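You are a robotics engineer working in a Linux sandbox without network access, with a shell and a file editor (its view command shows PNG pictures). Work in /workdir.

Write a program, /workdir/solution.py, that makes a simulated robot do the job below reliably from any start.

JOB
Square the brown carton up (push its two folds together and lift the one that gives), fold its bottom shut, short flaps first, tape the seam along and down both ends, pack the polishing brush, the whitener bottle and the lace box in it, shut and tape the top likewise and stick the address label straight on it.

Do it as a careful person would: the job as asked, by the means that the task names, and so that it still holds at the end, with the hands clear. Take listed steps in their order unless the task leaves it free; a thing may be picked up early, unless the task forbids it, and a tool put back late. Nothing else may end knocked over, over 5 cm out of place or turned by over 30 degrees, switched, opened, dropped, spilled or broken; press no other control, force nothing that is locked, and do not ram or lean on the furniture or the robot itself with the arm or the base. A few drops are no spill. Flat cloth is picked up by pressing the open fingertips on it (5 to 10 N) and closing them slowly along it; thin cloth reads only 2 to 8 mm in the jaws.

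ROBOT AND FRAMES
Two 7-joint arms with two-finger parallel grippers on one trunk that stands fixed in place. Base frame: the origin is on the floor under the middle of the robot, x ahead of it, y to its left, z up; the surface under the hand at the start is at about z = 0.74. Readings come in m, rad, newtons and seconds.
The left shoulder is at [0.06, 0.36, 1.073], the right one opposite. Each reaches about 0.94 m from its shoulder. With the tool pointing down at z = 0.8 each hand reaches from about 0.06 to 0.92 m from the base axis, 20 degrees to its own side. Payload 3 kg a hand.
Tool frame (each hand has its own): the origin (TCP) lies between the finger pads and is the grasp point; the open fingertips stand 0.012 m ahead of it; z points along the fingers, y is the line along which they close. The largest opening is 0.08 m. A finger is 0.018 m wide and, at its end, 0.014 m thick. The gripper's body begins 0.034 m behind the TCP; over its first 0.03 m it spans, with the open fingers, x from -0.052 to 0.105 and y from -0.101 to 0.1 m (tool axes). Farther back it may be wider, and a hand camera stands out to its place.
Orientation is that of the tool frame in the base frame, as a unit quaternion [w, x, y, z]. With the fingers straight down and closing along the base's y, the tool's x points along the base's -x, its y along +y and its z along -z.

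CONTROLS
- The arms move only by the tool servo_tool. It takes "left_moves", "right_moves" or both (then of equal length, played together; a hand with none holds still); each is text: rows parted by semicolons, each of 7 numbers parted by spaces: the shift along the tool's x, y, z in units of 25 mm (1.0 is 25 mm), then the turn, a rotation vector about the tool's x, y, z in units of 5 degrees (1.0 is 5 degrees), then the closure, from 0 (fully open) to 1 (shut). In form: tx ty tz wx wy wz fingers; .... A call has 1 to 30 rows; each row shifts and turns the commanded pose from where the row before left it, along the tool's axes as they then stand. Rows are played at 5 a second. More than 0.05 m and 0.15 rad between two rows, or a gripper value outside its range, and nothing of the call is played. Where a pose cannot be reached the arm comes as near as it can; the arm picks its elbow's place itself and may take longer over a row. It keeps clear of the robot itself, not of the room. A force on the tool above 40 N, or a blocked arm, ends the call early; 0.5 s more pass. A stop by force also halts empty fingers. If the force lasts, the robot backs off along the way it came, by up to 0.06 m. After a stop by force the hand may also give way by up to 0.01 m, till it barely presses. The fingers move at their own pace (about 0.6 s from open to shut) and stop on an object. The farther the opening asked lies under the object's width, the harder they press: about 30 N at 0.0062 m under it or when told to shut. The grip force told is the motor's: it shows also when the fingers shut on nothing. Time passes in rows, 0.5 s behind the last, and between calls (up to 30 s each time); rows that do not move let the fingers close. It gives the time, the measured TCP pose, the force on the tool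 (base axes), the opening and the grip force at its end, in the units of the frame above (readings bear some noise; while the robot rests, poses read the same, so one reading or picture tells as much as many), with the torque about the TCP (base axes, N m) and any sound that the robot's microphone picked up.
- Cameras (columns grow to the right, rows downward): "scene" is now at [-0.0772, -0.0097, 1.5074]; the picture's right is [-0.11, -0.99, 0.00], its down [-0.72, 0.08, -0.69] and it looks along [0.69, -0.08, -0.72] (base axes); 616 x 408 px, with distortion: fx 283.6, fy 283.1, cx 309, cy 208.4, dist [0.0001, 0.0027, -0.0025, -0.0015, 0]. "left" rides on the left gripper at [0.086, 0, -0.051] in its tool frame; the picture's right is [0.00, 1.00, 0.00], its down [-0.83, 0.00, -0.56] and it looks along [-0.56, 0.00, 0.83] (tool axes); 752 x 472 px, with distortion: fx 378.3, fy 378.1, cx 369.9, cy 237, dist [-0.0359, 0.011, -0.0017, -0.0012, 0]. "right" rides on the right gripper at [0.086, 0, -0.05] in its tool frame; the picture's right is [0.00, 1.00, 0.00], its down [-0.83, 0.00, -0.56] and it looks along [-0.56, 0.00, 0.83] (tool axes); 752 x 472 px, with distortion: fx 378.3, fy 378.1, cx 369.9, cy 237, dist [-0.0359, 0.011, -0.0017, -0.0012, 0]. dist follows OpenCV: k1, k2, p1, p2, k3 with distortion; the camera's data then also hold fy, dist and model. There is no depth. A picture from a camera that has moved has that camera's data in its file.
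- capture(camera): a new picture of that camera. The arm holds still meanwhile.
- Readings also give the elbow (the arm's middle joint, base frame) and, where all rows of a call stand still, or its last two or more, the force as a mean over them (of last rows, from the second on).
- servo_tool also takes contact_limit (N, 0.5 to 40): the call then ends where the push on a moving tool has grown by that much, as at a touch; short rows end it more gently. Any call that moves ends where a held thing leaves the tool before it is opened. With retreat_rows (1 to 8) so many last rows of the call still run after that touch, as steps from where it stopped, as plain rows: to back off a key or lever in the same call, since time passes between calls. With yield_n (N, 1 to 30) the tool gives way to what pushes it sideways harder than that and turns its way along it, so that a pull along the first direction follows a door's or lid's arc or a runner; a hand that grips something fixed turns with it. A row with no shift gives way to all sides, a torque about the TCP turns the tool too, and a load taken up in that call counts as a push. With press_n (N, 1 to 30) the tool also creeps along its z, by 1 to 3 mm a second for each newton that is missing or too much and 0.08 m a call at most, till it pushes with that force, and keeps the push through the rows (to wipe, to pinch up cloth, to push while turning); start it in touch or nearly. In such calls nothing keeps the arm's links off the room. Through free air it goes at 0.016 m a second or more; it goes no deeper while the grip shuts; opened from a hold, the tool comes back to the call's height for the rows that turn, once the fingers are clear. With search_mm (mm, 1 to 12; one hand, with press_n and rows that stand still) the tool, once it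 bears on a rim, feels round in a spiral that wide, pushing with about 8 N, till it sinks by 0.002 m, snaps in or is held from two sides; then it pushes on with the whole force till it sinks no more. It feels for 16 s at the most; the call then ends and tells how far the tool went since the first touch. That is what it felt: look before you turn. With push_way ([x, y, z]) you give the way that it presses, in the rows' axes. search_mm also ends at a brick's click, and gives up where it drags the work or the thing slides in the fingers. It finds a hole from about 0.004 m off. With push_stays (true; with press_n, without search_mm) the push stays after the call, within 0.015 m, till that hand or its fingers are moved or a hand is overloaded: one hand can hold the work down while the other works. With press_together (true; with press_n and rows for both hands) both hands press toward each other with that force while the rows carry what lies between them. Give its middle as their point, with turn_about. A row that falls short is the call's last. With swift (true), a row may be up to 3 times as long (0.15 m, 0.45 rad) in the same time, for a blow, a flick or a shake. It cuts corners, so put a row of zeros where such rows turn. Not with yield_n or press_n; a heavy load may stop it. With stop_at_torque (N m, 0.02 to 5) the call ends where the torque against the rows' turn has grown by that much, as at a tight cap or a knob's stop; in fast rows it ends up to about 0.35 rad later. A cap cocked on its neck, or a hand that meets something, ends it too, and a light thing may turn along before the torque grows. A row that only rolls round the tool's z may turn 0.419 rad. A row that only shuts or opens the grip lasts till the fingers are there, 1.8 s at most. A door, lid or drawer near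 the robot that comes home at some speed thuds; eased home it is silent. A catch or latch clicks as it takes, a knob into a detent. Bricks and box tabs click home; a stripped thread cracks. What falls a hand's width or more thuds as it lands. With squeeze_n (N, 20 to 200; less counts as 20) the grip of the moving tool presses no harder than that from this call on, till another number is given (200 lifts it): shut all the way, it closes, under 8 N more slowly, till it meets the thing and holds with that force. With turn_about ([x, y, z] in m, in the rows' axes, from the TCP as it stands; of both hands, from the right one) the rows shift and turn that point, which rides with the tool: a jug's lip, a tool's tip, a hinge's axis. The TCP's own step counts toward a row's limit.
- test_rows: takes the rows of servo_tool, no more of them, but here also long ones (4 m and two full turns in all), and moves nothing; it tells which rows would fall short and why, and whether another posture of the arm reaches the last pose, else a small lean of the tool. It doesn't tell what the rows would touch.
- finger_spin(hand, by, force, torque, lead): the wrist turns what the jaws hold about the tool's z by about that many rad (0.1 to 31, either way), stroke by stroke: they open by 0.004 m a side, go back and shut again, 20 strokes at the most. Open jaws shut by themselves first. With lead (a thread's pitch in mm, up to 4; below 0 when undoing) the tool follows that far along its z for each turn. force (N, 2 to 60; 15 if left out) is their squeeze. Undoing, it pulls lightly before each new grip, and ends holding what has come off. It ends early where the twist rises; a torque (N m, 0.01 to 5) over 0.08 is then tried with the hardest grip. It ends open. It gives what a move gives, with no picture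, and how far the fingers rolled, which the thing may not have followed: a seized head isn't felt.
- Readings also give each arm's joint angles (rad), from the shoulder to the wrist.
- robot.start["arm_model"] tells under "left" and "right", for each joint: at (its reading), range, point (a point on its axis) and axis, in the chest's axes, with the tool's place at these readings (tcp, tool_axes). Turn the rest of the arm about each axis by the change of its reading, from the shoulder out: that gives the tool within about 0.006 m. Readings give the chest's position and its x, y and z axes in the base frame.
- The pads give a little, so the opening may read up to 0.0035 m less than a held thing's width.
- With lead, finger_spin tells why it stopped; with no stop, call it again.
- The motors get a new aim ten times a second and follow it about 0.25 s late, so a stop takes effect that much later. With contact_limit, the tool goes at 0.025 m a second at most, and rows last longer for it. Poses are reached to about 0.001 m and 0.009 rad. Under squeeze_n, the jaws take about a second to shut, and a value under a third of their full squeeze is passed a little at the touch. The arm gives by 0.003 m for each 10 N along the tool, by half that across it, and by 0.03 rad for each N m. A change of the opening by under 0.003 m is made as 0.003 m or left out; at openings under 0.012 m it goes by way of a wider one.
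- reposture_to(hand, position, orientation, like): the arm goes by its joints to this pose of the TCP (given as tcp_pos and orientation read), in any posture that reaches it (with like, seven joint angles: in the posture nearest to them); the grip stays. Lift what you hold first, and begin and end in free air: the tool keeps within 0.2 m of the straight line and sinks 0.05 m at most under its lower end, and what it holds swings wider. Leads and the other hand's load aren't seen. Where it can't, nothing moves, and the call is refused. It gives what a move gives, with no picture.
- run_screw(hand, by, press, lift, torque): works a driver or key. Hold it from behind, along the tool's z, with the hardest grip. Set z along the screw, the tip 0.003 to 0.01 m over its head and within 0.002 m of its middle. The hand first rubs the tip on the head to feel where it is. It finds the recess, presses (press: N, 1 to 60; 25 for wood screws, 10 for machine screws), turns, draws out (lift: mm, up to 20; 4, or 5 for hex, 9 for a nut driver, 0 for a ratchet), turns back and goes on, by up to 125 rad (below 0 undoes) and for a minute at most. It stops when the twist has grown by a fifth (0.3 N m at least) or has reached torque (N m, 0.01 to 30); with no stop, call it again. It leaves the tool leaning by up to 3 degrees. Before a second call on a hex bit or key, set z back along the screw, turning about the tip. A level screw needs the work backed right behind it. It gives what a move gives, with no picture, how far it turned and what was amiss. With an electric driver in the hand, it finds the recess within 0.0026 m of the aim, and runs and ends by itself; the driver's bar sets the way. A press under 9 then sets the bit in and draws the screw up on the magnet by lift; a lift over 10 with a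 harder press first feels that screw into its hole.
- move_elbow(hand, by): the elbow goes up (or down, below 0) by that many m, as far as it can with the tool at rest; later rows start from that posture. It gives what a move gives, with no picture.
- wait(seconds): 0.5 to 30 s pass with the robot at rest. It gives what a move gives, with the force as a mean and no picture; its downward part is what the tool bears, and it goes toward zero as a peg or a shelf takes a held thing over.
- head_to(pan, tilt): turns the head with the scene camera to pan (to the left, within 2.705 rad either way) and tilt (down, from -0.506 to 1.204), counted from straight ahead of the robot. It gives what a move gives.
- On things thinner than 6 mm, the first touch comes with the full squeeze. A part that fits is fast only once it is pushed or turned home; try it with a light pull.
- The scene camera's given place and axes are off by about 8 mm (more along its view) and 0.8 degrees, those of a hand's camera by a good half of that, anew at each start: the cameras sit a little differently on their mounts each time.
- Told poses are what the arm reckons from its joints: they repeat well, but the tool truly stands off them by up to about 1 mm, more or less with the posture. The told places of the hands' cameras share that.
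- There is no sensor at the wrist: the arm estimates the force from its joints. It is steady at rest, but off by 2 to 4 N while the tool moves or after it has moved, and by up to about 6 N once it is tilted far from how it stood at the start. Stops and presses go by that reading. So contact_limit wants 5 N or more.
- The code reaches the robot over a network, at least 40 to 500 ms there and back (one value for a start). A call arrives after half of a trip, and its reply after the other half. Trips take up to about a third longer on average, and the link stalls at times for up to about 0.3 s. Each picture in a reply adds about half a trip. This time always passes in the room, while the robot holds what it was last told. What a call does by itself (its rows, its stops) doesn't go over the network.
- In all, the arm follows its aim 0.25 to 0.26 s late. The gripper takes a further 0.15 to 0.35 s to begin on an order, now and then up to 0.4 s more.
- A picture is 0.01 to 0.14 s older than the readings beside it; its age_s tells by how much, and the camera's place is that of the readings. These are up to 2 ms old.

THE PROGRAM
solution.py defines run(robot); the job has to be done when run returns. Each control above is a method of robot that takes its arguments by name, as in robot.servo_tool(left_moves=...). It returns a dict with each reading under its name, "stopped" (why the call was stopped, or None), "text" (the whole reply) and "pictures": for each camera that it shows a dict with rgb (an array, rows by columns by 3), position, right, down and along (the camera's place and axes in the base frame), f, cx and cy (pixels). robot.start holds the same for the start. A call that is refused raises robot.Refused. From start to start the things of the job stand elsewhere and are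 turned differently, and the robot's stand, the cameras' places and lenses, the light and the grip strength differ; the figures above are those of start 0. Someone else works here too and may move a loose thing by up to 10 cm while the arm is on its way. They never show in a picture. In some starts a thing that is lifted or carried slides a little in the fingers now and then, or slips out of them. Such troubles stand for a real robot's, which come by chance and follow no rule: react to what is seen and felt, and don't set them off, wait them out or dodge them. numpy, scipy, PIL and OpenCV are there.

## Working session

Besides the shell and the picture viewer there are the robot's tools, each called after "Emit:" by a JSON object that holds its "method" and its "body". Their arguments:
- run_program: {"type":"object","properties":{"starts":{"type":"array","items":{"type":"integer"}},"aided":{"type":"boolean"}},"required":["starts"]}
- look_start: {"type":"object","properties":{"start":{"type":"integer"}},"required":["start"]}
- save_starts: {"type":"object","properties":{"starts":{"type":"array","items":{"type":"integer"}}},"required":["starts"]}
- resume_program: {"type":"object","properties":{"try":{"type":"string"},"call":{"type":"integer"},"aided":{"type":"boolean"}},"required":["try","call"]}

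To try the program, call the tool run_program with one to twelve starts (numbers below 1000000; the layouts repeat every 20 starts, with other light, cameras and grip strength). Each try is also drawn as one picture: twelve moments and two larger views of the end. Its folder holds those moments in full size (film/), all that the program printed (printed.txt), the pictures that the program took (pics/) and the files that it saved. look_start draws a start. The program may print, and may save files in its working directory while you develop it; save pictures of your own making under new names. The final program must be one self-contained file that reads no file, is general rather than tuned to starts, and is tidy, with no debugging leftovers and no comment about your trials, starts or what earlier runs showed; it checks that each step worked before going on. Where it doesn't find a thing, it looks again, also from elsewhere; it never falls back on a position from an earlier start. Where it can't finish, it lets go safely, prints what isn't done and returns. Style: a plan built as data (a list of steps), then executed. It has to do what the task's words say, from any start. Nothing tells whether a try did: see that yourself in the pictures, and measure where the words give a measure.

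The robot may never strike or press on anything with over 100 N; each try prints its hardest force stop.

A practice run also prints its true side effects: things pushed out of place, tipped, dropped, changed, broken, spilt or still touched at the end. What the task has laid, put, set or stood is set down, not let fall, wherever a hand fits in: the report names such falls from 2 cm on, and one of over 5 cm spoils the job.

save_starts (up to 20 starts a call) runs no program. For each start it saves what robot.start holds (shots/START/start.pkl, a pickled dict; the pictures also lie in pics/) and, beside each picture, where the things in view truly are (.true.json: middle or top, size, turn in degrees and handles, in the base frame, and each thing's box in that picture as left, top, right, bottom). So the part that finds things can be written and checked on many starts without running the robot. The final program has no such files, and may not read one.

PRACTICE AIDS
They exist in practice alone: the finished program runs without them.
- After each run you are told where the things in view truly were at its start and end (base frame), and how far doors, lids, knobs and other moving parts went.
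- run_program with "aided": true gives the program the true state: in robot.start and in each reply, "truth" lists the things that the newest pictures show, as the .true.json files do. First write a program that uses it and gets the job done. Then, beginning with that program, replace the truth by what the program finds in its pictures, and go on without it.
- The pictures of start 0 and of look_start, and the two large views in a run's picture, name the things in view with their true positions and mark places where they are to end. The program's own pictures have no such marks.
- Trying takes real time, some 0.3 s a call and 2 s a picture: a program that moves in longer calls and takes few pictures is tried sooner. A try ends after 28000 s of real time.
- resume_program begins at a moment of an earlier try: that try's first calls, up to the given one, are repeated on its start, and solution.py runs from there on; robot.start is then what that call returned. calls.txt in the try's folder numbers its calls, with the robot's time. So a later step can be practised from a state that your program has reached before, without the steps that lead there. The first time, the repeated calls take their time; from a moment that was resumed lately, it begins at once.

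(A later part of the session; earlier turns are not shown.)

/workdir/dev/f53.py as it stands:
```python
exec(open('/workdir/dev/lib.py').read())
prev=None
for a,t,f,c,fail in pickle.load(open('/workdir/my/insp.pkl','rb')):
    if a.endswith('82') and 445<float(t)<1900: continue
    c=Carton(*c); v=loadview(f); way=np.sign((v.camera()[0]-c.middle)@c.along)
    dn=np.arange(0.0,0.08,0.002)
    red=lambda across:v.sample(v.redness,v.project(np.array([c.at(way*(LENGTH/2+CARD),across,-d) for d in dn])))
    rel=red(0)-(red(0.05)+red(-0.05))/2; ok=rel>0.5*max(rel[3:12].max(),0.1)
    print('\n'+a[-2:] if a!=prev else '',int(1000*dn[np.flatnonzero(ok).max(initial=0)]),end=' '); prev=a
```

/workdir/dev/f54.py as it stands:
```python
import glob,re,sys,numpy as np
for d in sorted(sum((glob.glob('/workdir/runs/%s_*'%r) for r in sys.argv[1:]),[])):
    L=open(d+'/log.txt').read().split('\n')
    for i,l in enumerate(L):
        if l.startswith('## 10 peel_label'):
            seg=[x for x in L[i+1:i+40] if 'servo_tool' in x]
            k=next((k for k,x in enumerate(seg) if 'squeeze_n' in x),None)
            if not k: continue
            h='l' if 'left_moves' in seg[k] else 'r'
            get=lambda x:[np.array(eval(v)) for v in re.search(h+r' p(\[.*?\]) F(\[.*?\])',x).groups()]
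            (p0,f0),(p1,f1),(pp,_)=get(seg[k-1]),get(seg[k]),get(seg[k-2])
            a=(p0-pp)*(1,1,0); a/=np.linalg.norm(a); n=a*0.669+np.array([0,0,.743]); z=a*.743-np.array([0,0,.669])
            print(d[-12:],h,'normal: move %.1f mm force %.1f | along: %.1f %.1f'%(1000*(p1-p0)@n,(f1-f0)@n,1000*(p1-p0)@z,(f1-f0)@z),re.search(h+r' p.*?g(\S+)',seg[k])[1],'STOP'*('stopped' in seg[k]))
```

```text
truly, parts that move: brown carton back bottom flap turns from 90 (shut) to 0 (open) degrees: 0 at the start, -5.5 to 90.4 on the way, 90.3 at the end; brown carton back wall turns from 90 (shut) to 0 (open) degrees: 178 at the start, 45.3 to 178 on the way, 92.1 at the end; brown carton back top flap turns from 90 (shut) to 0 (open) degrees: 0 at the start, -1.5 to 90.4 on the way, 90.3 at the end; brown carton front bottom flap turns from 90 (shut) to 0 (open) degrees: 0 at the start, 0 to 90.4 on the way, 90 at the end; brown carton left bottom flap turns from 90 (shut) to 0 (open) degrees: 0 at the start, -0.2 to 155.2 on the way, 89.7 at the end; brown carton left wall turns from 90 (shut) to 0 (open) degrees: 2 at the start, 2 to 134.7 on the way, 87.9 at the end; brown carton left top flap turns from 90 (shut) to 0 (open) degrees: 0 at the start, -1.3 to 154.9 on the way, 93.7 at the end; brown carton right top flap turns from 90 (shut) to 0 (open) degrees: -0 at the start, -2.3 to 153.5 on the way, 92.8 at the end
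ALL DONE upright 0.5425 -0.1985 yaw -150.5 sh 90.1 fl [90. 90. 90. 90.] | [0.498, -0.123, 0.792] 29.0/90

start 149: the program ran to its end; ended at 1385 s after 678 calls; force stops 0; side effects: none; picture: runs/089_start149/film.png
truly, at the start (base frame, m): polishing brush middle [0.38, 0.015, 0.759], turned 113.0 degrees; brown carton inside top [0.388, -0.213, 0.828], turned -74.0 degrees; whitener bottle middle [0.315, 0.192, 0.775], turned 179.0 degrees; lace box middle [0.453, 0.2, 0.755], turned 30.0 degrees; address label middle [0.58, 0.053, 0.815], turned -58.0 degrees; label feeder middle [0.602, 0.066, 0.777], turned -58.0 degrees; brown carton back top flap middle [0.568, -0.339, 0.752], turned to 0.0 degrees (shut 90.0, open 0.0); leaflet middle [0.756, -0.293, 0.873], turned -97.0 degrees; brown carton back wall middle [0.477, -0.364, 0.752], turned to 178.0 degrees (shut 90.0, open 0.0); brown carton front top flap middle [0.521, -0.175, 0.742], turned to 0.0 degrees (shut 90.0, open 0.0); steel rod middle [0.455, 0.352, 0.762], turned 0.0 degrees; brown carton back bottom flap middle [0.387, -0.39, 0.752], turned to 0.0 degrees (shut 90.0, open 0.0); brown carton left top flap middle [0.508, -0.142, 0.749], turned to 0.0 degrees (shut 90.0, open 0.0); brown carton left wall middle [0.421, -0.167, 0.749], turned to 2.0 degrees (shut 90.0, open 0.0); steel rod middle [0.455, 0.386, 0.762], turned 0.0 degrees; brown carton front bottom flap middle [0.341, -0.226, 0.742], turned to 0.0 degrees (shut 90.0, open 0.0)
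truly, at the end (base frame, m): brown carton middle [0.401, -0.115, 0.792], turned 11.0 degrees; address label middle [0.408, -0.159, 0.845], turned -79.0 degrees
truly, parts that move: brown carton back top flap turns from 90 (shut) to 0 (open) degrees: 0 at the start, -1.4 to 90.3 on the way, 90.3 at the end; brown carton back wall turns from 90 (shut) to 0 (open) degrees: 178 at the start, 45.1 to 178 on the way, 92.3 at the end; brown carton front top flap turns from 90 (shut) to 0 (open) degrees: 0 at the start, -0.8 to 90.4 on the way, 90.4 at the end; brown carton back bottom flap turns from 90 (shut) to 0 (open) degrees: 0 at the start, -5.3 to 90.4 on the way, 90 at the end; brown carton left top flap turns from 90 (shut) to 0 (open) degrees: 0 at the start, -1.3 to 158.3 on the way, 95.9 at the end; brown carton left wall turns from 90 (shut) to 0 (open) degrees: 2 at the start, 2 to 134.9 on the way, 87.7 at the end; brown carton front bottom flap turns from 90 (shut) to 0 (open) degrees: 0 at the start, 0 to 90.4 on the way, 90.3 at the end; brown carton left bottom flap turns from 90 (shut) to 0 (open) degrees: 0 at the start, 0 to 159.1 on the way, 90 at the end
FAILED 0 survey t=42 Trouble('too few things were seen from all sides') ['survey:1719']
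Trouble while trying to find the things: too few things were seen from all sides
FAILED 0 survey t=81 Trouble('too few things were seen from all sides') ['survey:1719']
Trouble while trying to find the things: too few things were seen from all sides
FAILED 0 survey t=120 Trouble('too few things were seen from all sides') ['survey:1719']
Trouble while trying to find the things: too few things were seen from all sides
FAILED 0 survey t=156 Trouble('too few things were seen from all sides') ['survey:1719']
Trouble while trying to find the things: too few things were seen from all sides
ALL DONE upright 0.4220 -0.1991 yaw -169.4 sh 90.1 fl [90. 90. 90. 90.] | [0.401, -0.115, 0.792] 11.0/90

start 151: the program ran to its end; ended at 2260 s after 1106 calls; force stops 1, the hardest at 40 N; side effects: none; picture: runs/089_start151/film.png
truly, at the start (base frame, m): brown carton middle [0.608, -0.239, 0.742], turned -100.0 degrees; polishing brush middle [0.485, 0.002, 0.759], turned 57.0 degrees; brown carton inside top [0.564, -0.232, 0.828], turned -100.0 degrees; whitener bottle middle [0.443, 0.192, 0.775], turned -44.0 degrees; lace box middle [0.624, 0.127, 0.755], turned -100.0 degrees; address label middle [0.743, 0.03, 0.815], turned -77.0 degrees; brown carton back bottom flap middle [0.488, -0.391, 0.752], turned to 0.0 degrees (shut 90.0, open 0.0); brown carton back wall middle [0.58, -0.407, 0.752], turned to 178.0 degrees (shut 90.0, open 0.0); steel rod middle [0.605, 0.302, 0.762], turned 0.0 degrees; brown carton front bottom flap middle [0.516, -0.224, 0.742], turned to 0.0 degrees (shut 90.0, open 0.0); label feeder middle [0.768, 0.036, 0.777], turned -77.0 degrees; brown carton right bottom flap middle [0.486, -0.426, 0.745], turned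 to -0.0 degrees (shut 90.0, open 0.0); brown carton left bottom flap middle [0.526, -0.19, 0.749], turned to 0.0 degrees (shut 90.0, open 0.0); brown carton left wall middle [0.614, -0.205, 0.749], turned to 2.0 degrees (shut 90.0, open 0.0); steel rod middle [0.605, 0.336, 0.762], turned 0.0 degrees; brown carton back top flap middle [0.673, -0.422, 0.752], turned to 0.0 degrees (shut 90.0, open 0.0)
truly, at the end (base frame, m): brown carton middle [0.494, -0.17, 0.792], turned 30.0 degrees; address label middle [0.522, -0.205, 0.845], turned 121.0 degrees
truly, parts that move: brown carton back bottom flap turns from 90 (shut) to 0 (open) degrees: 0 at the start, -8.1 to 90.4 on the way, 90.3 at the end; brown carton back wall turns from 90 (shut) to 0 (open) degrees: 178 at the start, 45.9 to 178 on the way, 92.2 at the end; brown carton front bottom flap turns from 90 (shut) to 0 (open) degrees: 0 at the start, -0.1 to 90.4 on the way, 90 at the end; brown carton right bottom flap turns from 90 (shut) to 0 (open) degrees: -0 at the start, -0.2 to 154.4 on the way, 89.9 at the end; brown carton left bottom flap turns from 90 (shut) to 0 (open) degrees: 0 at the start, 0 to 155.9 on the way, 89.7 at the end; brown carton left wall turns from 90 (shut) to 0 (open) degrees: 2 at the start, 2 to 134.1 on the way, 87.8 at the end; brown carton back top flap turns from 90 (shut) to 0 (open) degrees: 0 at the start, -1.5 to 90.4 on the way, 90.3 at the end; brown carton right top flap turns from 90 (shut) to 0 (open) degrees: -0 at the start, -2.8 to 95.1 on the way, 95 at the end
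FAILED 3 tape_seam t=284 Trouble('the tape gun is not under the hand') ['tape_seam:2309', 'take:1747']
Trouble while trying to tape the bottom: the tape gun is not under the hand
FAILED 3 tape_seam t=450 Trouble('the tape does not hold the seam') ['tape_seam:2330']
Trouble while trying to tape the bottom: the tape does not hold the seam
FAILED 3 tape_seam t=630 Trouble('the tape does not hold the seam') ['tape_seam:2330']
Trouble while trying to tape the bottom: the tape does not hold the seam
FAILED 6 pack t=1013 Trouble('the arms found no free way') ['pack:2432', 'begin:1668', 'take_up:1663', 'take_up:611', 'fail:440']
Trouble while trying to pack the polishing brush: the arms found no free way
FAILED 9 tape_seam t=1365 Trouble('the tape does not hold the seam') ['tape_seam:2330']
Trouble while trying to tape the top: the tape does not hold the seam
FAILED 9 tape_seam t=1526 Trouble('the tape does not hold the seam') ['tape_seam:2330']
Trouble while trying to tape the top: the tape does not hold the seam
FAILED 9 tape_seam t=1552 Trouble('the tape gun has been moved') ['tape_seam:2309', 'take:1743']
Trouble while trying to tape the top: the tape gun has been moved
FAILED 9 tape_seam t=1730 Trouble('the tape does not hold the seam') ['tape_seam:2330']
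Trouble while trying to tape the top: the tape does not hold the seam
FAILED 9 tape_seam t=1903 Trouble('the tape does not hold the seam') ['tape_seam:2330']
Trouble while trying to tape the top: the tape does not hold the seam
FAILED 11 press_label t=2198 Trouble('stopped in row 3 (right hand): the force on the tool passed its limit at 40 N (the readings are from after the stop); the commanded pose is now the measured one') ['press_label:2523', 'move:455', 'follow:432', 'fail:440']
Trouble while trying to press the label down: stopped in row 3 (right hand): the force on the tool passed its limit at 40 N (the readings are from after the stop); the commanded pose is now the measured one
ALL DONE upright 0.5407 -0.2434 yaw -149.2 sh 90.3 fl [90. 90. 90. 90.] | [0.494, -0.17, 0.792] 30.0/90

start 153: the program ran to its end; ended at 1158 s after 524 calls; force stops 0; side effects: none; picture: runs/089_start153/film.png
truly, at the start (base frame, m): polishing brush middle [0.486, 0.232, 0.759], turned 45.0 degrees; brown carton inside top [0.368, -0.199, 0.828], turned -85.0 degrees; whitener bottle middle [0.352, 0.007, 0.775], turned 135.0 degrees; lace box middle [0.354, 0.216, 0.755], turned -16.0 degrees; address label middle [0.58, 0.039, 0.815], turned -119.0 degrees; brown carton back top flap middle [0.521, -0.356, 0.752], turned to 0.0 degrees (shut 90.0, open 0.0); brown carton back wall middle [0.428, -0.365, 0.752], turned to 178.0 degrees (shut 90.0, open 0.0); leaflet middle [0.812, -0.261, 0.873], turned -87.0 degrees; red tape gun middle [0.501, -0.618, 0.769], turned 18.0 degrees; brown carton front top flap middle [0.506, -0.187, 0.742], turned to 0.0 degrees (shut 90.0, open 0.0); label feeder middle [0.603, 0.027, 0.777], turned -119.0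 degrees; brown carton back bottom flap middle [0.334, -0.373, 0.752], turned to 0.0 degrees (shut 90.0, open 0.0); brown carton left top flap middle [0.499, -0.152, 0.749], turned to 0.0 degrees (shut 90.0, open 0.0); brown carton left wall middle [0.409, -0.16, 0.749], turned to 2.0 degrees (shut 90.0, open 0.0); steel rod middle [0.455, 0.352, 0.762], turned 0.0 degrees; steel rod middle [0.455, 0.386, 0.762], turned 0.0 degrees
truly, at the end (base frame, m): brown carton middle [0.383, -0.14, 0.792], turned 41.0 degrees; whitener bottle middle [0.485, -0.232, 0.781], turned -90.0 degrees; address label middle [0.406, -0.181, 0.845], turned -49.0 degrees
truly, parts that move: brown carton back top flap turns from 90 (shut) to 0 (open) degrees: 0 at the start, -1.5 to 90.6 on the way, 90.5 at the end; brown carton back wall turns from 90 (shut) to 0 (open) degrees: 178 at the start, 45.5 to 178 on the way, 90.7 at the end; brown carton front top flap turns from 90 (shut) to 0 (open) degrees: 0 at the start, -1.2 to 90.6 on the way, 90.6 at the end; brown carton back bottom flap turns from 90 (shut) to 0 (open) degrees: 0 at the start, -7.5 to 90.7 on the way, 90 at the end; brown carton left top flap turns from 90 (shut) to 0 (open) degrees: 0 at the start, -0.8 to 155.7 on the way, 97.1 at the end; brown carton left wall turns from 90 (shut) to 0 (open) degrees: 2 at the start, 2 to 134.5 on the way, 89.3 at the end; brown carton left bottom flap turns from 90 (shut) to 0 (open) degrees: 0 at the start, 0 to 158.8 on the way, 90 at the end; brown carton front bottom flap turns from 90 (shut) to 0 (open) degrees: 0 at the start, 0 to 90.7 on the way, 90.2 at the end
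ALL DONE upright 0.4399 -0.2066 yaw -139.0 sh 90.1 fl [90. 90. 90. 90.] | [0.383, -0.14, 0.792] 41.0/90

start 154: the program ran to its end; ended at 1371 s after 589 calls; force stops 0; side effects: none; picture: runs/089_start154/film.png
truly, at the start (base frame, m): brown carton middle [0.569, -0.235, 0.742], turned -104.0 degrees; polishing brush middle [0.509, -0.022, 0.759], turned -1.0 degrees; brown carton inside top [0.525, -0.224, 0.828], turned -104.0 degrees; whitener bottle middle [0.599, 0.169, 0.775], turned -152.0 degrees; lace box middle [0.527, 0.079, 0.755], turned 170.0 degrees; address label middle [0.658, 0.05, 0.815], turned -114.0 degrees; brown carton back bottom flap middle [0.438, -0.378, 0.752], turned to 0.0 degrees (shut 90.0, open 0.0); label feeder middle [0.682, 0.04, 0.777], turned -114.0 degrees; brown carton front bottom flap middle [0.478, -0.213, 0.742], turned to 0.0 degrees (shut 90.0, open 0.0); steel rod middle [0.605, 0.302, 0.762], turned 0.0 degrees; brown carton left bottom flap middle [0.49, -0.179, 0.749], turned to 0.0 degrees (shut 90.0, open 0.0); brown carton back wall middle [0.529, -0.4, 0.752], turned to 178.0 degrees (shut 90.0, open 0.0); steel rod middle [0.605, 0.336, 0.762], turned 0.0 degrees; brown carton left wall middle [0.577, -0.2, 0.749], turned to 2.0 degrees (shut 90.0, open 0.0); steel rod middle [0.605, 0.37, 0.762], turned 0.0 degrees; brown carton back top flap middle [0.62, -0.422, 0.752], turned to 0.0 degrees (shut 90.0, open 0.0)
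truly, at the end (base frame, m): brown carton middle [0.47, -0.121, 0.792], turned 32.0 degrees; address label middle [0.494, -0.159, 0.845], turned 122.0 degrees
truly, parts that move: brown carton back bottom flap turns from 90 (shut) to 0 (open) degrees: 0 at the start, -5.7 to 90.4 on the way, 90.2 at the end; brown carton front bottom flap turns from 90 (shut) to 0 (open) degrees: 0 at the start, 0 to 90.4 on the way, 90 at the end; brown carton left bottom flap turns from 90 (shut) to 0 (open) degrees: 0 at the start, -0.2 to 155.7 on the way, 89.9 at the end; brown carton back wall turns from 90 (shut) to 0 (open) degrees: 178 at the start, 45.7 to 178 on the way, 88 at the end; brown carton left wall turns from 90 (shut) to 0 (open) degrees: 2 at the start, 2 to 134.3 on the way, 92 at the end; brown carton back top flap turns from 90 (shut) to 0 (open) degrees: 0 at the start, -1.5 to 90.4 on the way, 90.3 at the end; brown carton left top flap turns from 90 (shut) to 0 (open) degrees: 0 at the start, -1.3 to 157.8 on the way, 95.6 at the end; brown carton right top flap turns from 90 (shut) to 0 (open) degrees: -0 at the start, -0.8 to 152 on the way, 92 at the end
FAILED 3 tape_seam t=464 Trouble('the tape gun cannot be led over the carton') ['tape_seam:2306']
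Trouble while trying to tape the bottom: the tape gun cannot be led over the carton
FAILED 5 pack t=769 Trouble('the left hand met something above the lace box') ['pack:2431', 'take:1752']
Trouble while trying to pack the lace box: the left hand met something above the lace box
ALL DONE upright 0.5123 -0.1962 yaw -148.1 sh 90.0 fl [90. 90. 90. 90.] | [0.47, -0.121, 0.792] 32.0/90

start 159: the program ran to its end; ended at 1676 s after 766 calls; force stops 0; side effects: none; picture: runs/089_start159/film.png
truly, at the start (base frame, m): brown carton middle [0.699, -0.255, 0.742], turned -109.0 degrees; polishing brush middle [0.588, 0.001, 0.759], turned 156.0 degrees; brown carton inside top [0.657, -0.24, 0.828], turned -109.0 degrees; whitener bottle middle [0.693, 0.112, 0.775], turned 93.0 degrees; lace box middle [0.569, 0.181, 0.755], turned -29.0 degrees; address label middle [0.814, 0.037, 0.815], turned -63.0 degrees; label feeder middle [0.837, 0.049, 0.777], turned -63.0 degrees; brown carton back bottom flap middle [0.556, -0.386, 0.752], turned to 0.0 degrees (shut 90.0, open 0.0); steel rod middle [0.705, 0.302, 0.762], turned 0.0 degrees; brown carton front bottom flap middle [0.61, -0.225, 0.742], turned to 0.0 degrees (shut 90.0, open 0.0); brown carton left bottom flap middle [0.625, -0.193, 0.749], turned to 0.0 degrees (shut 90.0, open 0.0); brown carton back wall middle [0.645, -0.416, 0.752], turned to 178.0 degrees (shut 90.0, open 0.0); steel rod middle [0.705, 0.336, 0.762], turned 0.0 degrees; brown carton left wall middle [0.71, -0.221, 0.749], turned to 2.0 degrees (shut 90.0, open 0.0); steel rod middle [0.705, 0.37, 0.762], turned 0.0 degrees; brown carton back top flap middle [0.734, -0.445, 0.752], turned to 0.0 degrees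 (shut 90.0, open 0.0)
truly, at the end (base frame, m): brown carton middle [0.602, -0.325, 0.792], turned 171.0 degrees; address label middle [0.61, -0.279, 0.845], turned 81.0 degrees
truly, parts that move: brown carton back bottom flap turns from 90 (shut) to 0 (open) degrees: 0 at the start, -4.7 to 90.5 on the way, 90 at the end; brown carton front bottom flap turns from 90 (shut) to 0 (open) degrees: 0 at the start, 0 to 90.6 on the way, 90 at the end; brown carton left bottom flap turns from 90 (shut) to 0 (open) degrees: 0 at the start, -0.3 to 160.8 on the way, 89.7 at the end; brown carton back wall turns from 90 (shut) to 0 (open) degrees: 178 at the start, 45.1 to 178 on the way, 91.3 at the end; brown carton left wall turns from 90 (shut) to 0 (open) degrees: 2 at the start, 2 to 134.9 on the way, 88.7 at the end; brown carton back top flap turns from 90 (shut) to 0 (open) degrees: 0 at the start, -1.7 to 90.5 on the way, 90.4 at the end; brown carton right top flap turns from 90 (shut) to 0 (open) degrees: -0 at the start, -2.5 to 156.1 on the way, 94.5 at the end; brown carton right wall turns from 90 (shut) to 0 (open) degrees: 2 at the start, 2 to 134.9 on the way, 88.7 at the end
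FAILED 3 make_room t=362 Trouble('there is no place to work on the carton') ['make_room:2265']
Trouble while trying to tape the bottom: there is no place to work on the carton
FAILED 3 tape_seam t=680 Trouble('the tape does not hold the seam') ['tape_seam:2330']
Trouble while trying to tape the bottom: the tape does not hold the seam
ALL DONE upright 0.6108 -0.2365 yaw -8.2 sh 90.0 fl [90. 90. 90. 90.] | [0.602, -0.325, 0.792] 171.0/90
```

```bash
cd /workdir
cat dev/ctx.py | head -12; cat dev/z.py | head -30; python3 dev/f54.py 089 2>&1 | tail -12; python3 dev/f52.py 089 | grep -E "151|159"; python3 dev/f53.py | cut -c1-60 | awk '{printf "%s | ", $0} NR%4==0{print ""}'
```

```text
#!/usr/bin/env python3
# ctx.py RUN_startS [nth FAILED] [lines before] [after] [width]
import sys,re,glob
a=sys.argv; d=glob.glob('/workdir/runs/%s'%a[1].replace(':','_start'))[0]; L=open(d+'/log.txt').read().split('\n')
n,before,after,w=[int(x) for x in a[2:]]+[0,6,0,210][len(a)-2:]
i=[k for k,l in enumerate(L) if l.startswith('FAILED')][n] if n<50 else next(k for k,l in enumerate(L) if re.match(r'\d+\.\d ',l) and float(l.split()[0])>=n)
for l in L[i-before:i+1+after]:
    l=re.sub(r"'(left|right)_moves': ",lambda m:m[1][0].upper(),l); l=re.sub(r'(\d\.\d{3})\d+',r'\1',l); l=l.replace('servo_tool ','').replace("reposture_to {'hand': ","rp ").replace(', ',' ').replace(' []','').replace("{'camera': ",'').replace('array','')
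    print(re.sub(r'(?<![\d.])0\.','.',l)[:w])
import sys,glob,os
from PIL import Image
# z.py RUN:START:TIME[h][:l,t,r,b] ... the picture nearest to a robot time (h: hand cameras only, s: scene only)
if os.path.exists('/workdir/my/m.png'): os.remove('/workdir/my/m.png')
ims=[]
for a in sys.argv[1:]:
    r,s,n,*box=a.split(':'); d=f'/workdir/runs/{r}_start{s}'; caps=[float(l.split()[0]) for l in open(d+'/log.txt') if l[0].isdigit() and ' capture ' in l[:18]]; T=dict(zip(sorted(int(os.path.basename(f).split('_')[0]) for f in glob.glob(d+'/pics/*.png'))[::-1],caps[::-1]))
    fs=[f for f in glob.glob(d+'/pics/*.png') if n[-1] not in 'hs' or ('scene' in f)==(n[-1]=='s')]; t=lambda f:T.get(int(os.path.basename(f).split('_')[0]),0)
    f=min(fs,key=lambda f:abs(t(f)-float(n.rstrip('hs'))))
    im=Image.open(f).convert('RGB'); print(f.split('/')[-1],t(f),end='; ')
    if 'scene' not in f: im=im.rotate(180)
    if box: im=im.crop(tuple(map(int,box[0].split(','))))
    s=min(560/im.width,370/im.height); ims.append(im.resize((int(im.width*s),int(im.height*s)),Image.LANCZOS))
W=Image.new('RGB',(560*min(2,len(ims)),370*((len(ims)+1)//2)))
for k,im in enumerate(ims): W.paste(im,(560*(k%2),370*(k//2)))
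W.save('/workdir/my/m.png')
089_start139 r normal: move 2.3 mm force 3.7 | along: -1.3 -2.5 0.3/34 
089_start140 r normal: move -0.3 mm force -0.9 | along: -0.5 -1.7 0.3/24 
089_start141 r normal: move 3.4 mm force 5.5 | along: -1.9 -6.0 0.3/30 
089_start142 r normal: move 0.8 mm force 0.4 | along: -0.3 0.6 0.4/31 
089_start143 l normal: move 2.8 mm force 6.7 | along: -0.9 -3.0 0.4/37 
089_start145 l normal: move 2.0 mm force 3.9 | along: 3.3 6.1 0.3/33 
089_start146 r normal: move 2.8 mm force 4.6 | along: -0.8 -1.9 0.3/24 
089_start149 l normal: move -0.3 mm force -1.9 | along: -0.7 -0.8 0.4/25 
089_start151 l normal: move 1.5 mm force 4.5 | along: -0.1 2.2 0.3/20 
089_start153 l normal: move -0.0 mm force 0.2 | along: -0.2 0.1 0.4/21 
089_start154 r normal: move -0.1 mm force -0.1 | along: -0.1 -0.2 0.4/24 
089_start159 r normal: move 0.0 mm force -0.4 | along: -0.1 -0.5 0.3/39 
89_start151 442.5 seam 0.36/0.32 wall [49 48 49 49 48] rel [44 42 42 41 40] 
89_start151 449.9 seam 0.38/0.35 wall [ 9  9 10 10 11] rel [ 0 -1 -1 -1  0] FAIL
89_start151 464.6 seam 0.36/0.32 wall [49 47 48 48 47] rel [44 41 42 40 40] 
89_start151 471.9 seam 0.38/0.35 wall [ 8  9  9 10 10] rel [ 0  0  0  0 -1] 
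89_start151 623.0 seam 0.36/0.32 wall [49 49 49 49 47] rel [45 43 42 42 39] 
89_start151 630.3 seam 0.38/0.35 wall [ 8  9  9 10 10] rel [ 0 -1 -1 -1 -1] FAIL
89_start151 645.6 seam 0.36/0.32 wall [51 48 50 48 47] rel [46 42 44 40 40] 
89_start151 652.8 seam 0.38/0.35 wall [ 8  9  9  9 10] rel [-1 -1 -1 -1  0] 
89_start151 803.3 seam 0.36/0.32 wall [49 48 49 48 48] rel [45 42 43 41 41] 
89_start151 810.0 seam 0.38/0.35 wall [38 39 40 40 41] rel [29 29 30 30 31] 
89_start151 1364.8 seam 0.03/-0.01 wall [ 6  8  9 10 20] rel [-3 -2 -2 -1  8] FAIL
89_start151 1381.5 seam 0.03/-0.01 wall [ 6  8  9  9 20] rel [-3 -2 -2 -2  8] 
89_start151 1526.0 seam 0.36/0.33 wall [43 26  9 10 20] rel [35 16 -2 -2  8] FAIL
89_start151 1541.1 seam 0.37/0.33 wall [43 29  9  9 19] rel [35 20 -2 -1  7] 
89_start151 1568.2 seam 0.37/0.33 wall [42 27  9 10 19] rel [34 17 -2 -2  7] 
89_start151 1717.8 seam 0.37/0.33 wall [40 42 39 41 40] rel [32 32 29 30 27] 
89_start151 1730.1 seam 0.44/0.39 wall [13 14 14 16 24] rel [-2 -1 -2 -1  6] FAIL
89_start151 1747.1 seam 0.37/0.33 wall [42 42 41 41 41] rel [34 32 31 29 29] 
89_start151 1759.5 seam 0.43/0.36 wall [13 15 15 16 25] rel [-1  0  0 -1  8] 
89_start151 1896.6 seam 0.23/0.19 wall [35 35 34 34 34] rel [27 26 25 24 23] 
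89_start151 1902.8 seam 0.44/0.39 wall [14 15 16 16 29] rel [-1 -1  0 -1 11] FAIL
89_start151 1918.5 seam 0.37/0.33 wall [41 41 41 41 41] rel [33 30 30 30 28] 
89_start151 1929.3 seam 0.44/0.39 wall [13 15 15 16 26] rel [-1  0  0 -1  8] 
89_start151 2070.4 seam 0.36/0.33 wall [40 41 40 40 40] rel [31 31 29 29 28] 
89_start151 2081.5 seam 0.37/0.31 wall [54 51 52 50 51] rel [40 37 36 33 33] 
89_start159 675.2 seam 0.30/0.26 wall [41 38 37 36 38] rel [34 27 25 24 25] 
89_start159 680.1 seam 0.36/0.33 wall [57  9 10 10  9] rel [48 -1 -1 -1 -1] FAIL
89_start159 744.3 seam 0.36/0.30 wall [41 38 36 36 36] rel [32 27 24 23 23] 
89_start159 755.1 seam 0.36/0.33 wall [60 19 14 13 13] rel [47  6  0  0  0] 
89_start159 904.0 seam 0.37/0.31 wall [43 41 37 36 36] rel [38 33 27 23 23] 
89_start159 914.0 seam 0.36/0.33 wall [60 60 61 63 64] rel [47 45 47 49 49] 
89_start159 1479.5 seam 0.39/0.34 wall [52 52 49 50 51] rel [42 39 36 35 36] 
89_start159 1491.2 seam 0.36/0.33 wall [60 61 60 40 51] rel [48 48 49 27 39] 
 | 39 60  0  58  50  78  78  | 40 56  58  78  78  | 41 54  60  78  78  | 
42 54  58  78  78  | 43 50  58  78  78  | 45 52  56  78  78  | 46 56  60  78  78  | 
49 54  58  78  78  | 51 56  4  56  4  56  4  56  2  56  56  78  78  78  78  78  7 | 53 50  60  78  78  | 54 52  60  78  78  | 
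59 70  12  68  14  78  52  78  78  | 
```

View /workdir/runs/089_start151/film.png

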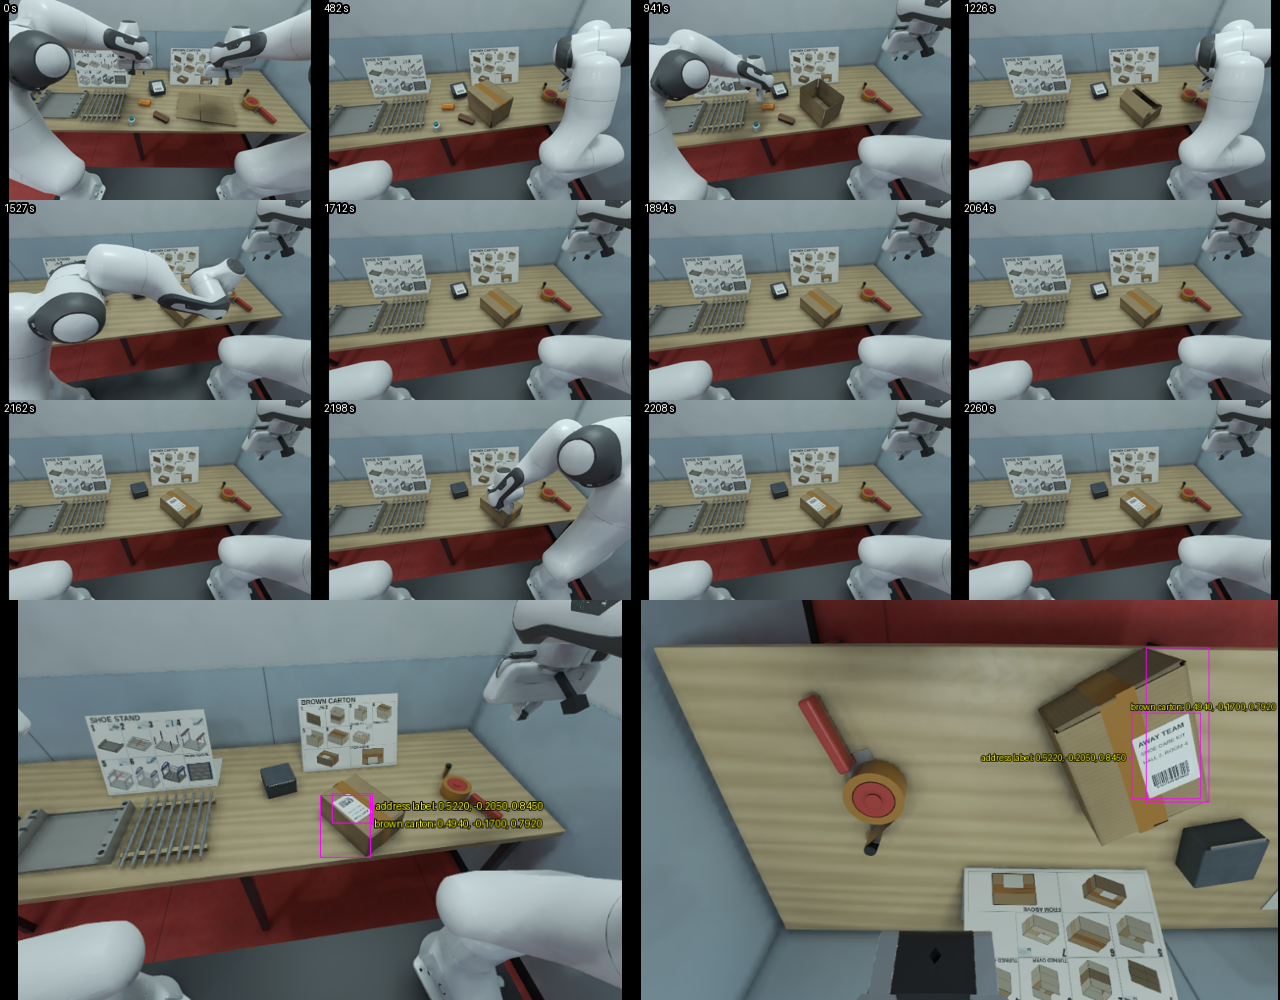

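```bash
cd /workdir && python3 dev/ctx.py 089:151 1 48 0 200 | grep -v "^[0-9.]* rp" | tail -42
```

```text
361.6 {R4} l p[.461 -.213 .940] F[.2 -1.6 17.4] g56.5/0 r p[.671 -.089 1.114] F[2.3 1.6 -2.3] g22.0/20 T[-.12 -.05 .11]
363.1 {R4} l p[.461 -.213 .940] F[.4 -1.9 17.1] g56.5/0 r p[.671 -.089 1.114] F[3.7 2.8 3.5] g22.0/21 T[.0 -.05 .13] ['heard: rip']
366.2 {R12} l p[.461 -.213 .940] F[1.1 -2.1 15.8] g56.5/0 r p[.607 -.129 1.115] F[2.0 1.8 8.6] g22.0/21 T[.15 -.04 -.13] ['heard: rip']
368.1 {L5} l p[.460 -.211 1.027] F[-1.1 -1.4 .4] g79.5/0 r p[.607 -.129 1.115] F[1.8 1.6 8.7] g22.0/21 T[.16 .17 -.1]
380.7 {R27} l p[.401 .519 1.219] F[-.7 -2.2 .9] g79.5/0 r p[.442 -.233 1.099] F[2.6 2.3 3.2] g22.3/21 T[.43 -.42 .15] ['heard: rip rip rip']
384.0 {L4} l p[.4 .519 1.219] F[-1.3 -1.6 1.2] g.0/14 r p[.442 -.233 1.099] F[2.4 2.2 3.1] g22.3/21 T[.43 -.4 .14]
387.8 test_rows {L2} l pNone FNone g.0/0 r pNone FNone g.0/0  ['every row is in reach']
389.1 {L2} l p[.590 -.129 .958] F[-1.4 -1.8 2.2] g.0/15 r p[.442 -.233 1.099] F[.6 1.5 4.5] g22.3/21 T[.18 -.41 -.14]
391.2 {L7} l p[.591 -.131 .942] F[-2.8 -.3 20.5] g.0/14 r p[.442 -.233 1.099] F[1.5 1.4 3.1] g22.3/21 T[.09 -.49 -.17]
397.1 {R26} l p[.591 -.131 .942] F[-3.0 -1.8 19.6] g.0/14 r p[.304 -.319 1.024] F[1.5 1.7 -6.6] g22.0/21 T[.03 .17 -.11] ['heard: rip rip']
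398.4 {R3} l p[.591 -.131 .942] F[-3.1 -1.7 19.6] g.0/15 r p[.310 -.316 1.025] F[-1.0 .3 -6.8] g22.0/21 T[.02 .19 -.29]
399.7 {R3} l p[.591 -.131 .942] F[-2.9 -2.0 19.4] g.0/14 r p[.315 -.312 1.024] F[.9 .1 -6.9] g22.0/21 T[.1 .26 -.08]
400.8 {R2} l p[.591 -.131 .942] F[-2.8 -2.0 19.4] g.0/14 r p[.317 -.311 1.025] F[1.0 -.2 -6.5] g22.0/21 T[.05 .27 -.18]
401.9 {R2} l p[.591 -.131 .942] F[-2.7 -1.8 19.4] g.0/15 r p[.318 -.311 1.024] F[-.1 .3 -6.2] g22.0/21 T[-.16 .41 -.22]
403.0 {R2} l p[.591 -.131 .942] F[-2.6 -1.9 19.3] g.0/14 r p[.320 -.310 1.024] F[-1.8 -.6 -6.4] g22.3/21 T[-.15 .48 -.24]
404.1 {R2} l p[.591 -.131 .942] F[-2.6 -1.9 19.4] g.0/14 r p[.322 -.308 1.024] F[-3.0 -1.0 -5.3] g22.6/21 T[-.21 .53 -.09]
408.2 {R17} l p[.591 -.131 .942] F[-2.5 -1.8 19.3] g.0/15 r p[.329 -.304 .982] F[-2.2 -1.8 -4.8] g23.8/21 T[-.32 .59 -.03] ['heard: rip rip']
411.9 {R11} l p[.591 -.131 .942] F[-2.5 -2.3 21.0] g.0/14 r p[.324 -.307 1.148] F[.7 1.0 -5.5] g23.8/21 T[.05 .27 -.14] ['heard: snap']
413.4 {L4} l p[.590 -.128 .993] F[-2.1 -3.0 .4] g.0/14 r p[.325 -.307 1.148] F[.9 1.3 -5.3] g23.8/21 T[-.01 .26 -.08]
OTHER POSTURE [-.26  .07 -.31  2.29  .85  1.43 -.77] [-.367 .07 -.195 2.285 .841 1.426 -.763]
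OTHER POSTURE [ .04  .52 -.7   2.05  .87  .71 -1.57] [-.003 .501 -.649 2.059 .827 .679 -1.555]
423.2 test_rows {R1} l pNone FNone g.0/0 r pNone FNone g.0/0  ['every row is in reach']
425.0 {R5} l p[.401 .519 1.219] F[-.5 -1.1 .5] g.0/14 r p[.557 -.707 .789] F[-1.9 -.1 -2.2] g22.3/21 T[-.32 .05 .05]
426.4 {R3} l p[.401 .519 1.219] F[-.6 -1.6 .6] g.0/14 r p[.558 -.708 .777] F[-.1 .6 -.8] g22.0/21 T[-.31 -.22 .06]
428.4 {R7} l p[.401 .519 1.219] F[-.5 -1.6 .6] g.0/15 r p[.558 -.707 .771] F[.0 1.1 -.9] g22.0/21 T[-.26 -.16 .24]
430.3 {R4} l p[.401 .519 1.219] F[-.6 -1.7 .6] g.0/14 r p[.558 -.708 .769] F[.0 1.3 .6] g58.0/0 T[-.14 -.01 .04]
432.0 {R5} l p[.401 .519 1.219] F[.3 .0 .9] g.0/14 r p[.558 -.707 .879] F[-.9 -.5 -.9] g58.0/0 T[-.05 -.17 .03]
OTHER POSTURE [-.07 -.04 -.44  2.15  .36  1.09 -.94] [-.01 -.049 -.497 2.154 .353 1.079 -.93]
435.7 capture 'scene'}  [.5 -.086 .876] -148.0/90 RBF=94
OTHER POSTURE [ .63  .32  .62  1.69 -.53  1.17  1.55] [.674 .309 .572 1.688 -.518 1.171 1.546]
442.5 capture 'left'}  [.5 -.086 .876] -148.0/90 RBF=94 FBF=90 BBF=90
OTHER POSTURE [ .47  .62 -.    1.14  .32  1.43 -1.73] [.433 .621 .051 1.133 .29 1.428 -1.712]
449.9 capture 'left'}  [.5 -.086 .876] -148.0/90 LBF=94 LW=88 FBF=90 BBF=90 RBF=94
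FAILED 3 tape_seam t=450 Trouble('the tape does not hold the seam') ['tape_seam:2330']
```

```bash
cd /workdir && python3 dev/f50.py 089 2>&1 | grep -E "151|159" | cut -c1-220; python3 dev/z.py 089:151:449.9h 089:151:1364.8h 089:151:1526h 089:151:1730.1h
```

```text
tart151 323.6 F 21 tilt 94.0 centre lat -3.5 roller lat -13.4 est err lat 0.7 yaw 0.1 [1, 1, 3, 2, 2] FAIL
tart151 500.8 F 21 tilt 95.0 centre lat -5.4 roller lat -17.8 est err lat -0.4 yaw 0.2 [1, 2, 4, 2, 1, 1, 2] FAIL
tart151 681.5 F 21 tilt 94.0 centre lat -4.9 roller lat -14.8 est err lat -0.2 yaw 0.2 [1, 1, 1, 4, 2, 1, 2] 
tart151 1246.3 F 21 tilt 91.0 centre lat -3.1 roller lat -5.6 est err lat 0.3 yaw 0.8 [1, 1, 1, 1] FAIL
tart151 1411.5 F 21 tilt 95.0 centre lat -7.3 roller lat -19.7 est err lat 0.0 yaw 0.6 [1, 1, 1, 4, 2, 2] FAIL
tart151 1597.2 F 21 tilt 90.0 centre lat -2.8 roller lat -2.8 est err lat -0.3 yaw 0.6 [1, 1, 1, 4, 2, 1, 3] FAIL
tart151 1784.1 F 21 tilt 95.0 centre lat -6.4 roller lat -18.8 est err lat -0.1 yaw 0.7 [1, 1, 1, 4, 2, 1, 2] FAIL
tart151 1952.3 F 21 tilt 94.0 centre lat -5.9 roller lat -15.8 est err lat 0.6 yaw 0.7 [1, 2, 1, 1, 4, 2, 1, 3] 
tart159 545.0 F 39 tilt 90.0 centre lat 2.6 roller lat 2.6 est err lat 0.6 yaw -1.1 [2, 1, 3, 2, 1] FAIL
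tart159 784.9 F 39 tilt 90.0 centre lat 1.5 roller lat 1.5 est err lat 0.0 yaw -0.9 [2, 1, 3, 2, 1, 1, 2] 
tart159 1360.3 F 39 tilt 90.0 centre lat -0.7 roller lat -0.7 est err lat 0.9 yaw 0.0 [1, 2, 1, 1, 3, 2, 1, 1] 
237_left.png 449.9; 689_left.png 1364.8; 776_left.png 1526.0; 886_right.png 1730.1; 
```

View /workdir/my/m.png

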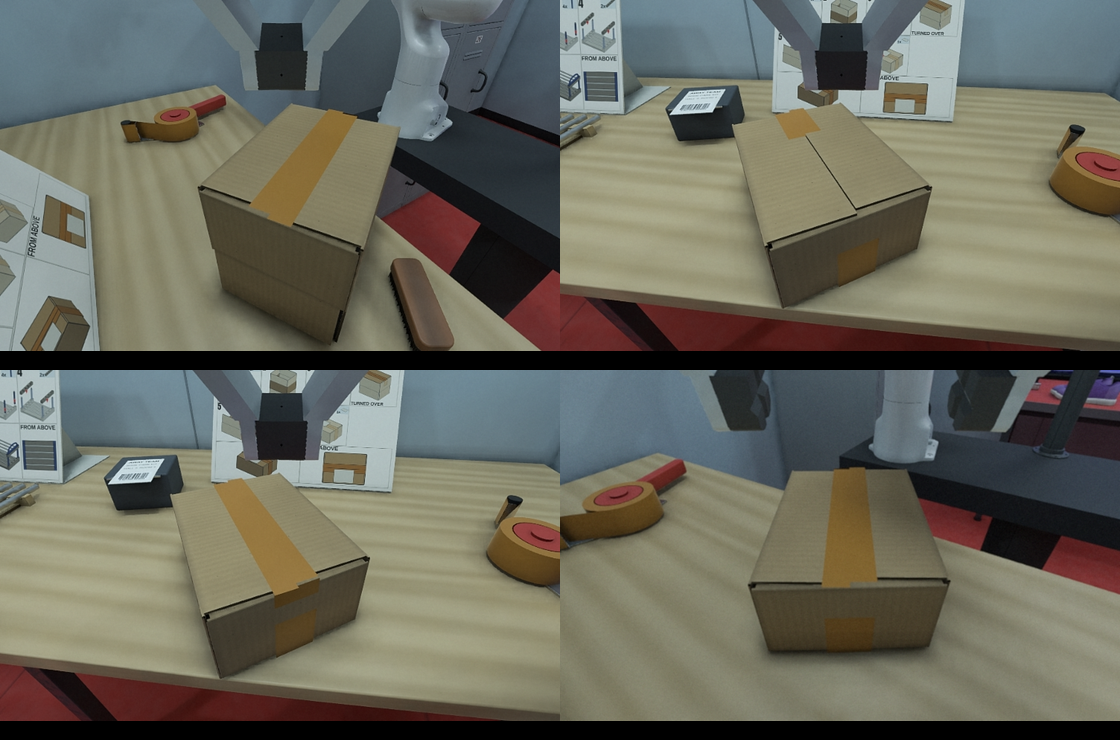

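```bash
cd /workdir && cat dev/f50.py; python3 dev/ctx.py 089:151 340 2 12 200 | grep -v "^[0-9.]* rp"
```

```text
exec(open('/workdir/dev/lib.py').read())
for d in sorted(glob.glob('/workdir/runs/%s_*'%sys.argv[1])):
    L=open(d+'/log.txt').read().split('\n'); last=None; carton=None
    for i,l in enumerate(L):
        if l.startswith('#='):
            m=re.search(r'(bottom up|upright) (\S+) (\S+) yaw (\S+)',l)
            if m: carton=Carton(m[1],float(m[2]),float(m[3]),float(m[4]))
        if ' GUN ' in l and 'FAILED' not in L[i-1]:
            t=true_carton(l.replace('}  [','} ['),carton); m=re.search(r'GUN (\[.*?\]) (\S+)',l)
            if t is None: continue
            g=np.array(eval(m[1])); tilt=float(m[2]); way=-np.sign((g-t.middle)@t.along); travel=way*t.along
            n=cross(leaning(travel,0),leaning(travel,90))
            lat=(g-t.middle)@n
            seg=list(itertools.takewhile(lambda x:not x.startswith('#='),L[i:]))
            rips=[x.count('rip') for x in seg if 'heard' in x and 'rip' in x]
            F=re.findall(r'g2\d\.\d/(\d+)',' '.join(seg))
            lean=re.findall(r"r p\[(.*?)\]",L[i-2])
            print(d[-7:],l.split()[0],'F',F[0],'tilt',tilt,'centre lat %.1f roller lat %.1f'%(1000*lat,1000*(lat+0.142*sin(90-tilt))),'est err lat %.1f yaw %.1f'%(1000*(carton.middle-t.middle)@n,carton.yaw-t.yaw),rips,'FAIL' if any('FAILED' in x for x in seg) else '')
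336.6 {L14} l p[.461 -.213 .940] F[.6 .8 18.6] g56.5/0 r p[.711 -.054 1.144] F[1.3 1.0 -5.8] g22.0/21 T[-.02 .17 -.08]
338.6 {R6} l p[.461 -.213 .940] F[1.0 .5 18.3] g56.5/0 r p[.699 -.072 1.046] F[1.4 1.1 -5.3] g22.0/21 T[-.08 .07 -.19]
340.1 {R4} l p[.461 -.213 .940] F[.8 .4 18.7] g56.5/0 r p[.691 -.076 1.046] F[1.0 2.0 -5.6] g22.0/21 T[-.04 .02 .04]
341.4 {R3} l p[.461 -.213 .940] F[.7 .5 18.9] g56.5/0 r p[.686 -.080 1.046] F[1.8 1.3 -6.3] g22.0/21 T[.06 .2 .02]
342.5 {R2} l p[.461 -.213 .940] F[.8 .4 18.6] g56.5/0 r p[.684 -.080 1.046] F[1.7 1.5 -5.5] g22.0/21 T[.03 .14 .02]
343.6 {R2} l p[.461 -.213 .940] F[.8 .4 18.6] g56.5/0 r p[.683 -.081 1.047] F[2.0 1.1 -6.7] g22.0/21 T[.27 .1 -.17]
344.7 {R2} l p[.461 -.213 .940] F[.2 .3 18.8] g56.5/0 r p[.681 -.082 1.046] F[3.1 1.8 -5.8] g22.0/21 T[.36 -.21 -.17]
345.8 {R2} l p[.460 -.213 .940] F[.1 .1 18.4] g56.5/0 r p[.680 -.083 1.046] F[4.5 1.9 -6.3] g22.0/21 T[.34 -.39 -.16]
346.9 {R2} l p[.460 -.213 .940] F[-.1 .4 18.7] g56.5/0 r p[.678 -.084 1.046] F[4.6 2.3 -5.3] g22.0/21 T[.39 -.31 -.31]
348.0 {R2} l p[.460 -.213 .940] F[-.4 .2 18.7] g56.5/0 r p[.677 -.085 1.047] F[5.4 2.8 -5.7] g22.3/21 T[.37 -.39 -.23]
349.1 {R2} l p[.460 -.213 .940] F[-.4 .1 18.7] g56.5/0 r p[.675 -.086 1.047] F[5.1 3.2 -6.1] g22.3/21 T[.46 -.41 -.16]
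350.2 {R2} l p[.460 -.213 .940] F[-.2 .1 18.7] g56.5/0 r p[.674 -.087 1.047] F[5.1 3.8 -6.2] g22.6/21 T[.55 -.31 -.08]
354.5 {R18} l p[.461 -.213 .940] F[-.1 -1.4 17.3] g56.5/0 r p[.671 -.088 1.129] F[2.3 .0 -7.1] g22.0/21 T[.09 .28 -.05]
355.6 {R2} l p[.461 -.213 .940] F[-.1 -1.4 17.5] g56.5/0 r p[.670 -.089 1.126] F[2.8 1.2 -5.7] g22.0/22 T[.01 .11 .11]
357.1 {R4} l p[.461 -.213 .940] F[.0 -1.4 17.3] g56.5/0 r p[.670 -.090 1.123] F[2.3 .9 -4.3] g22.0/21 T[-.13 .01 .0]
```

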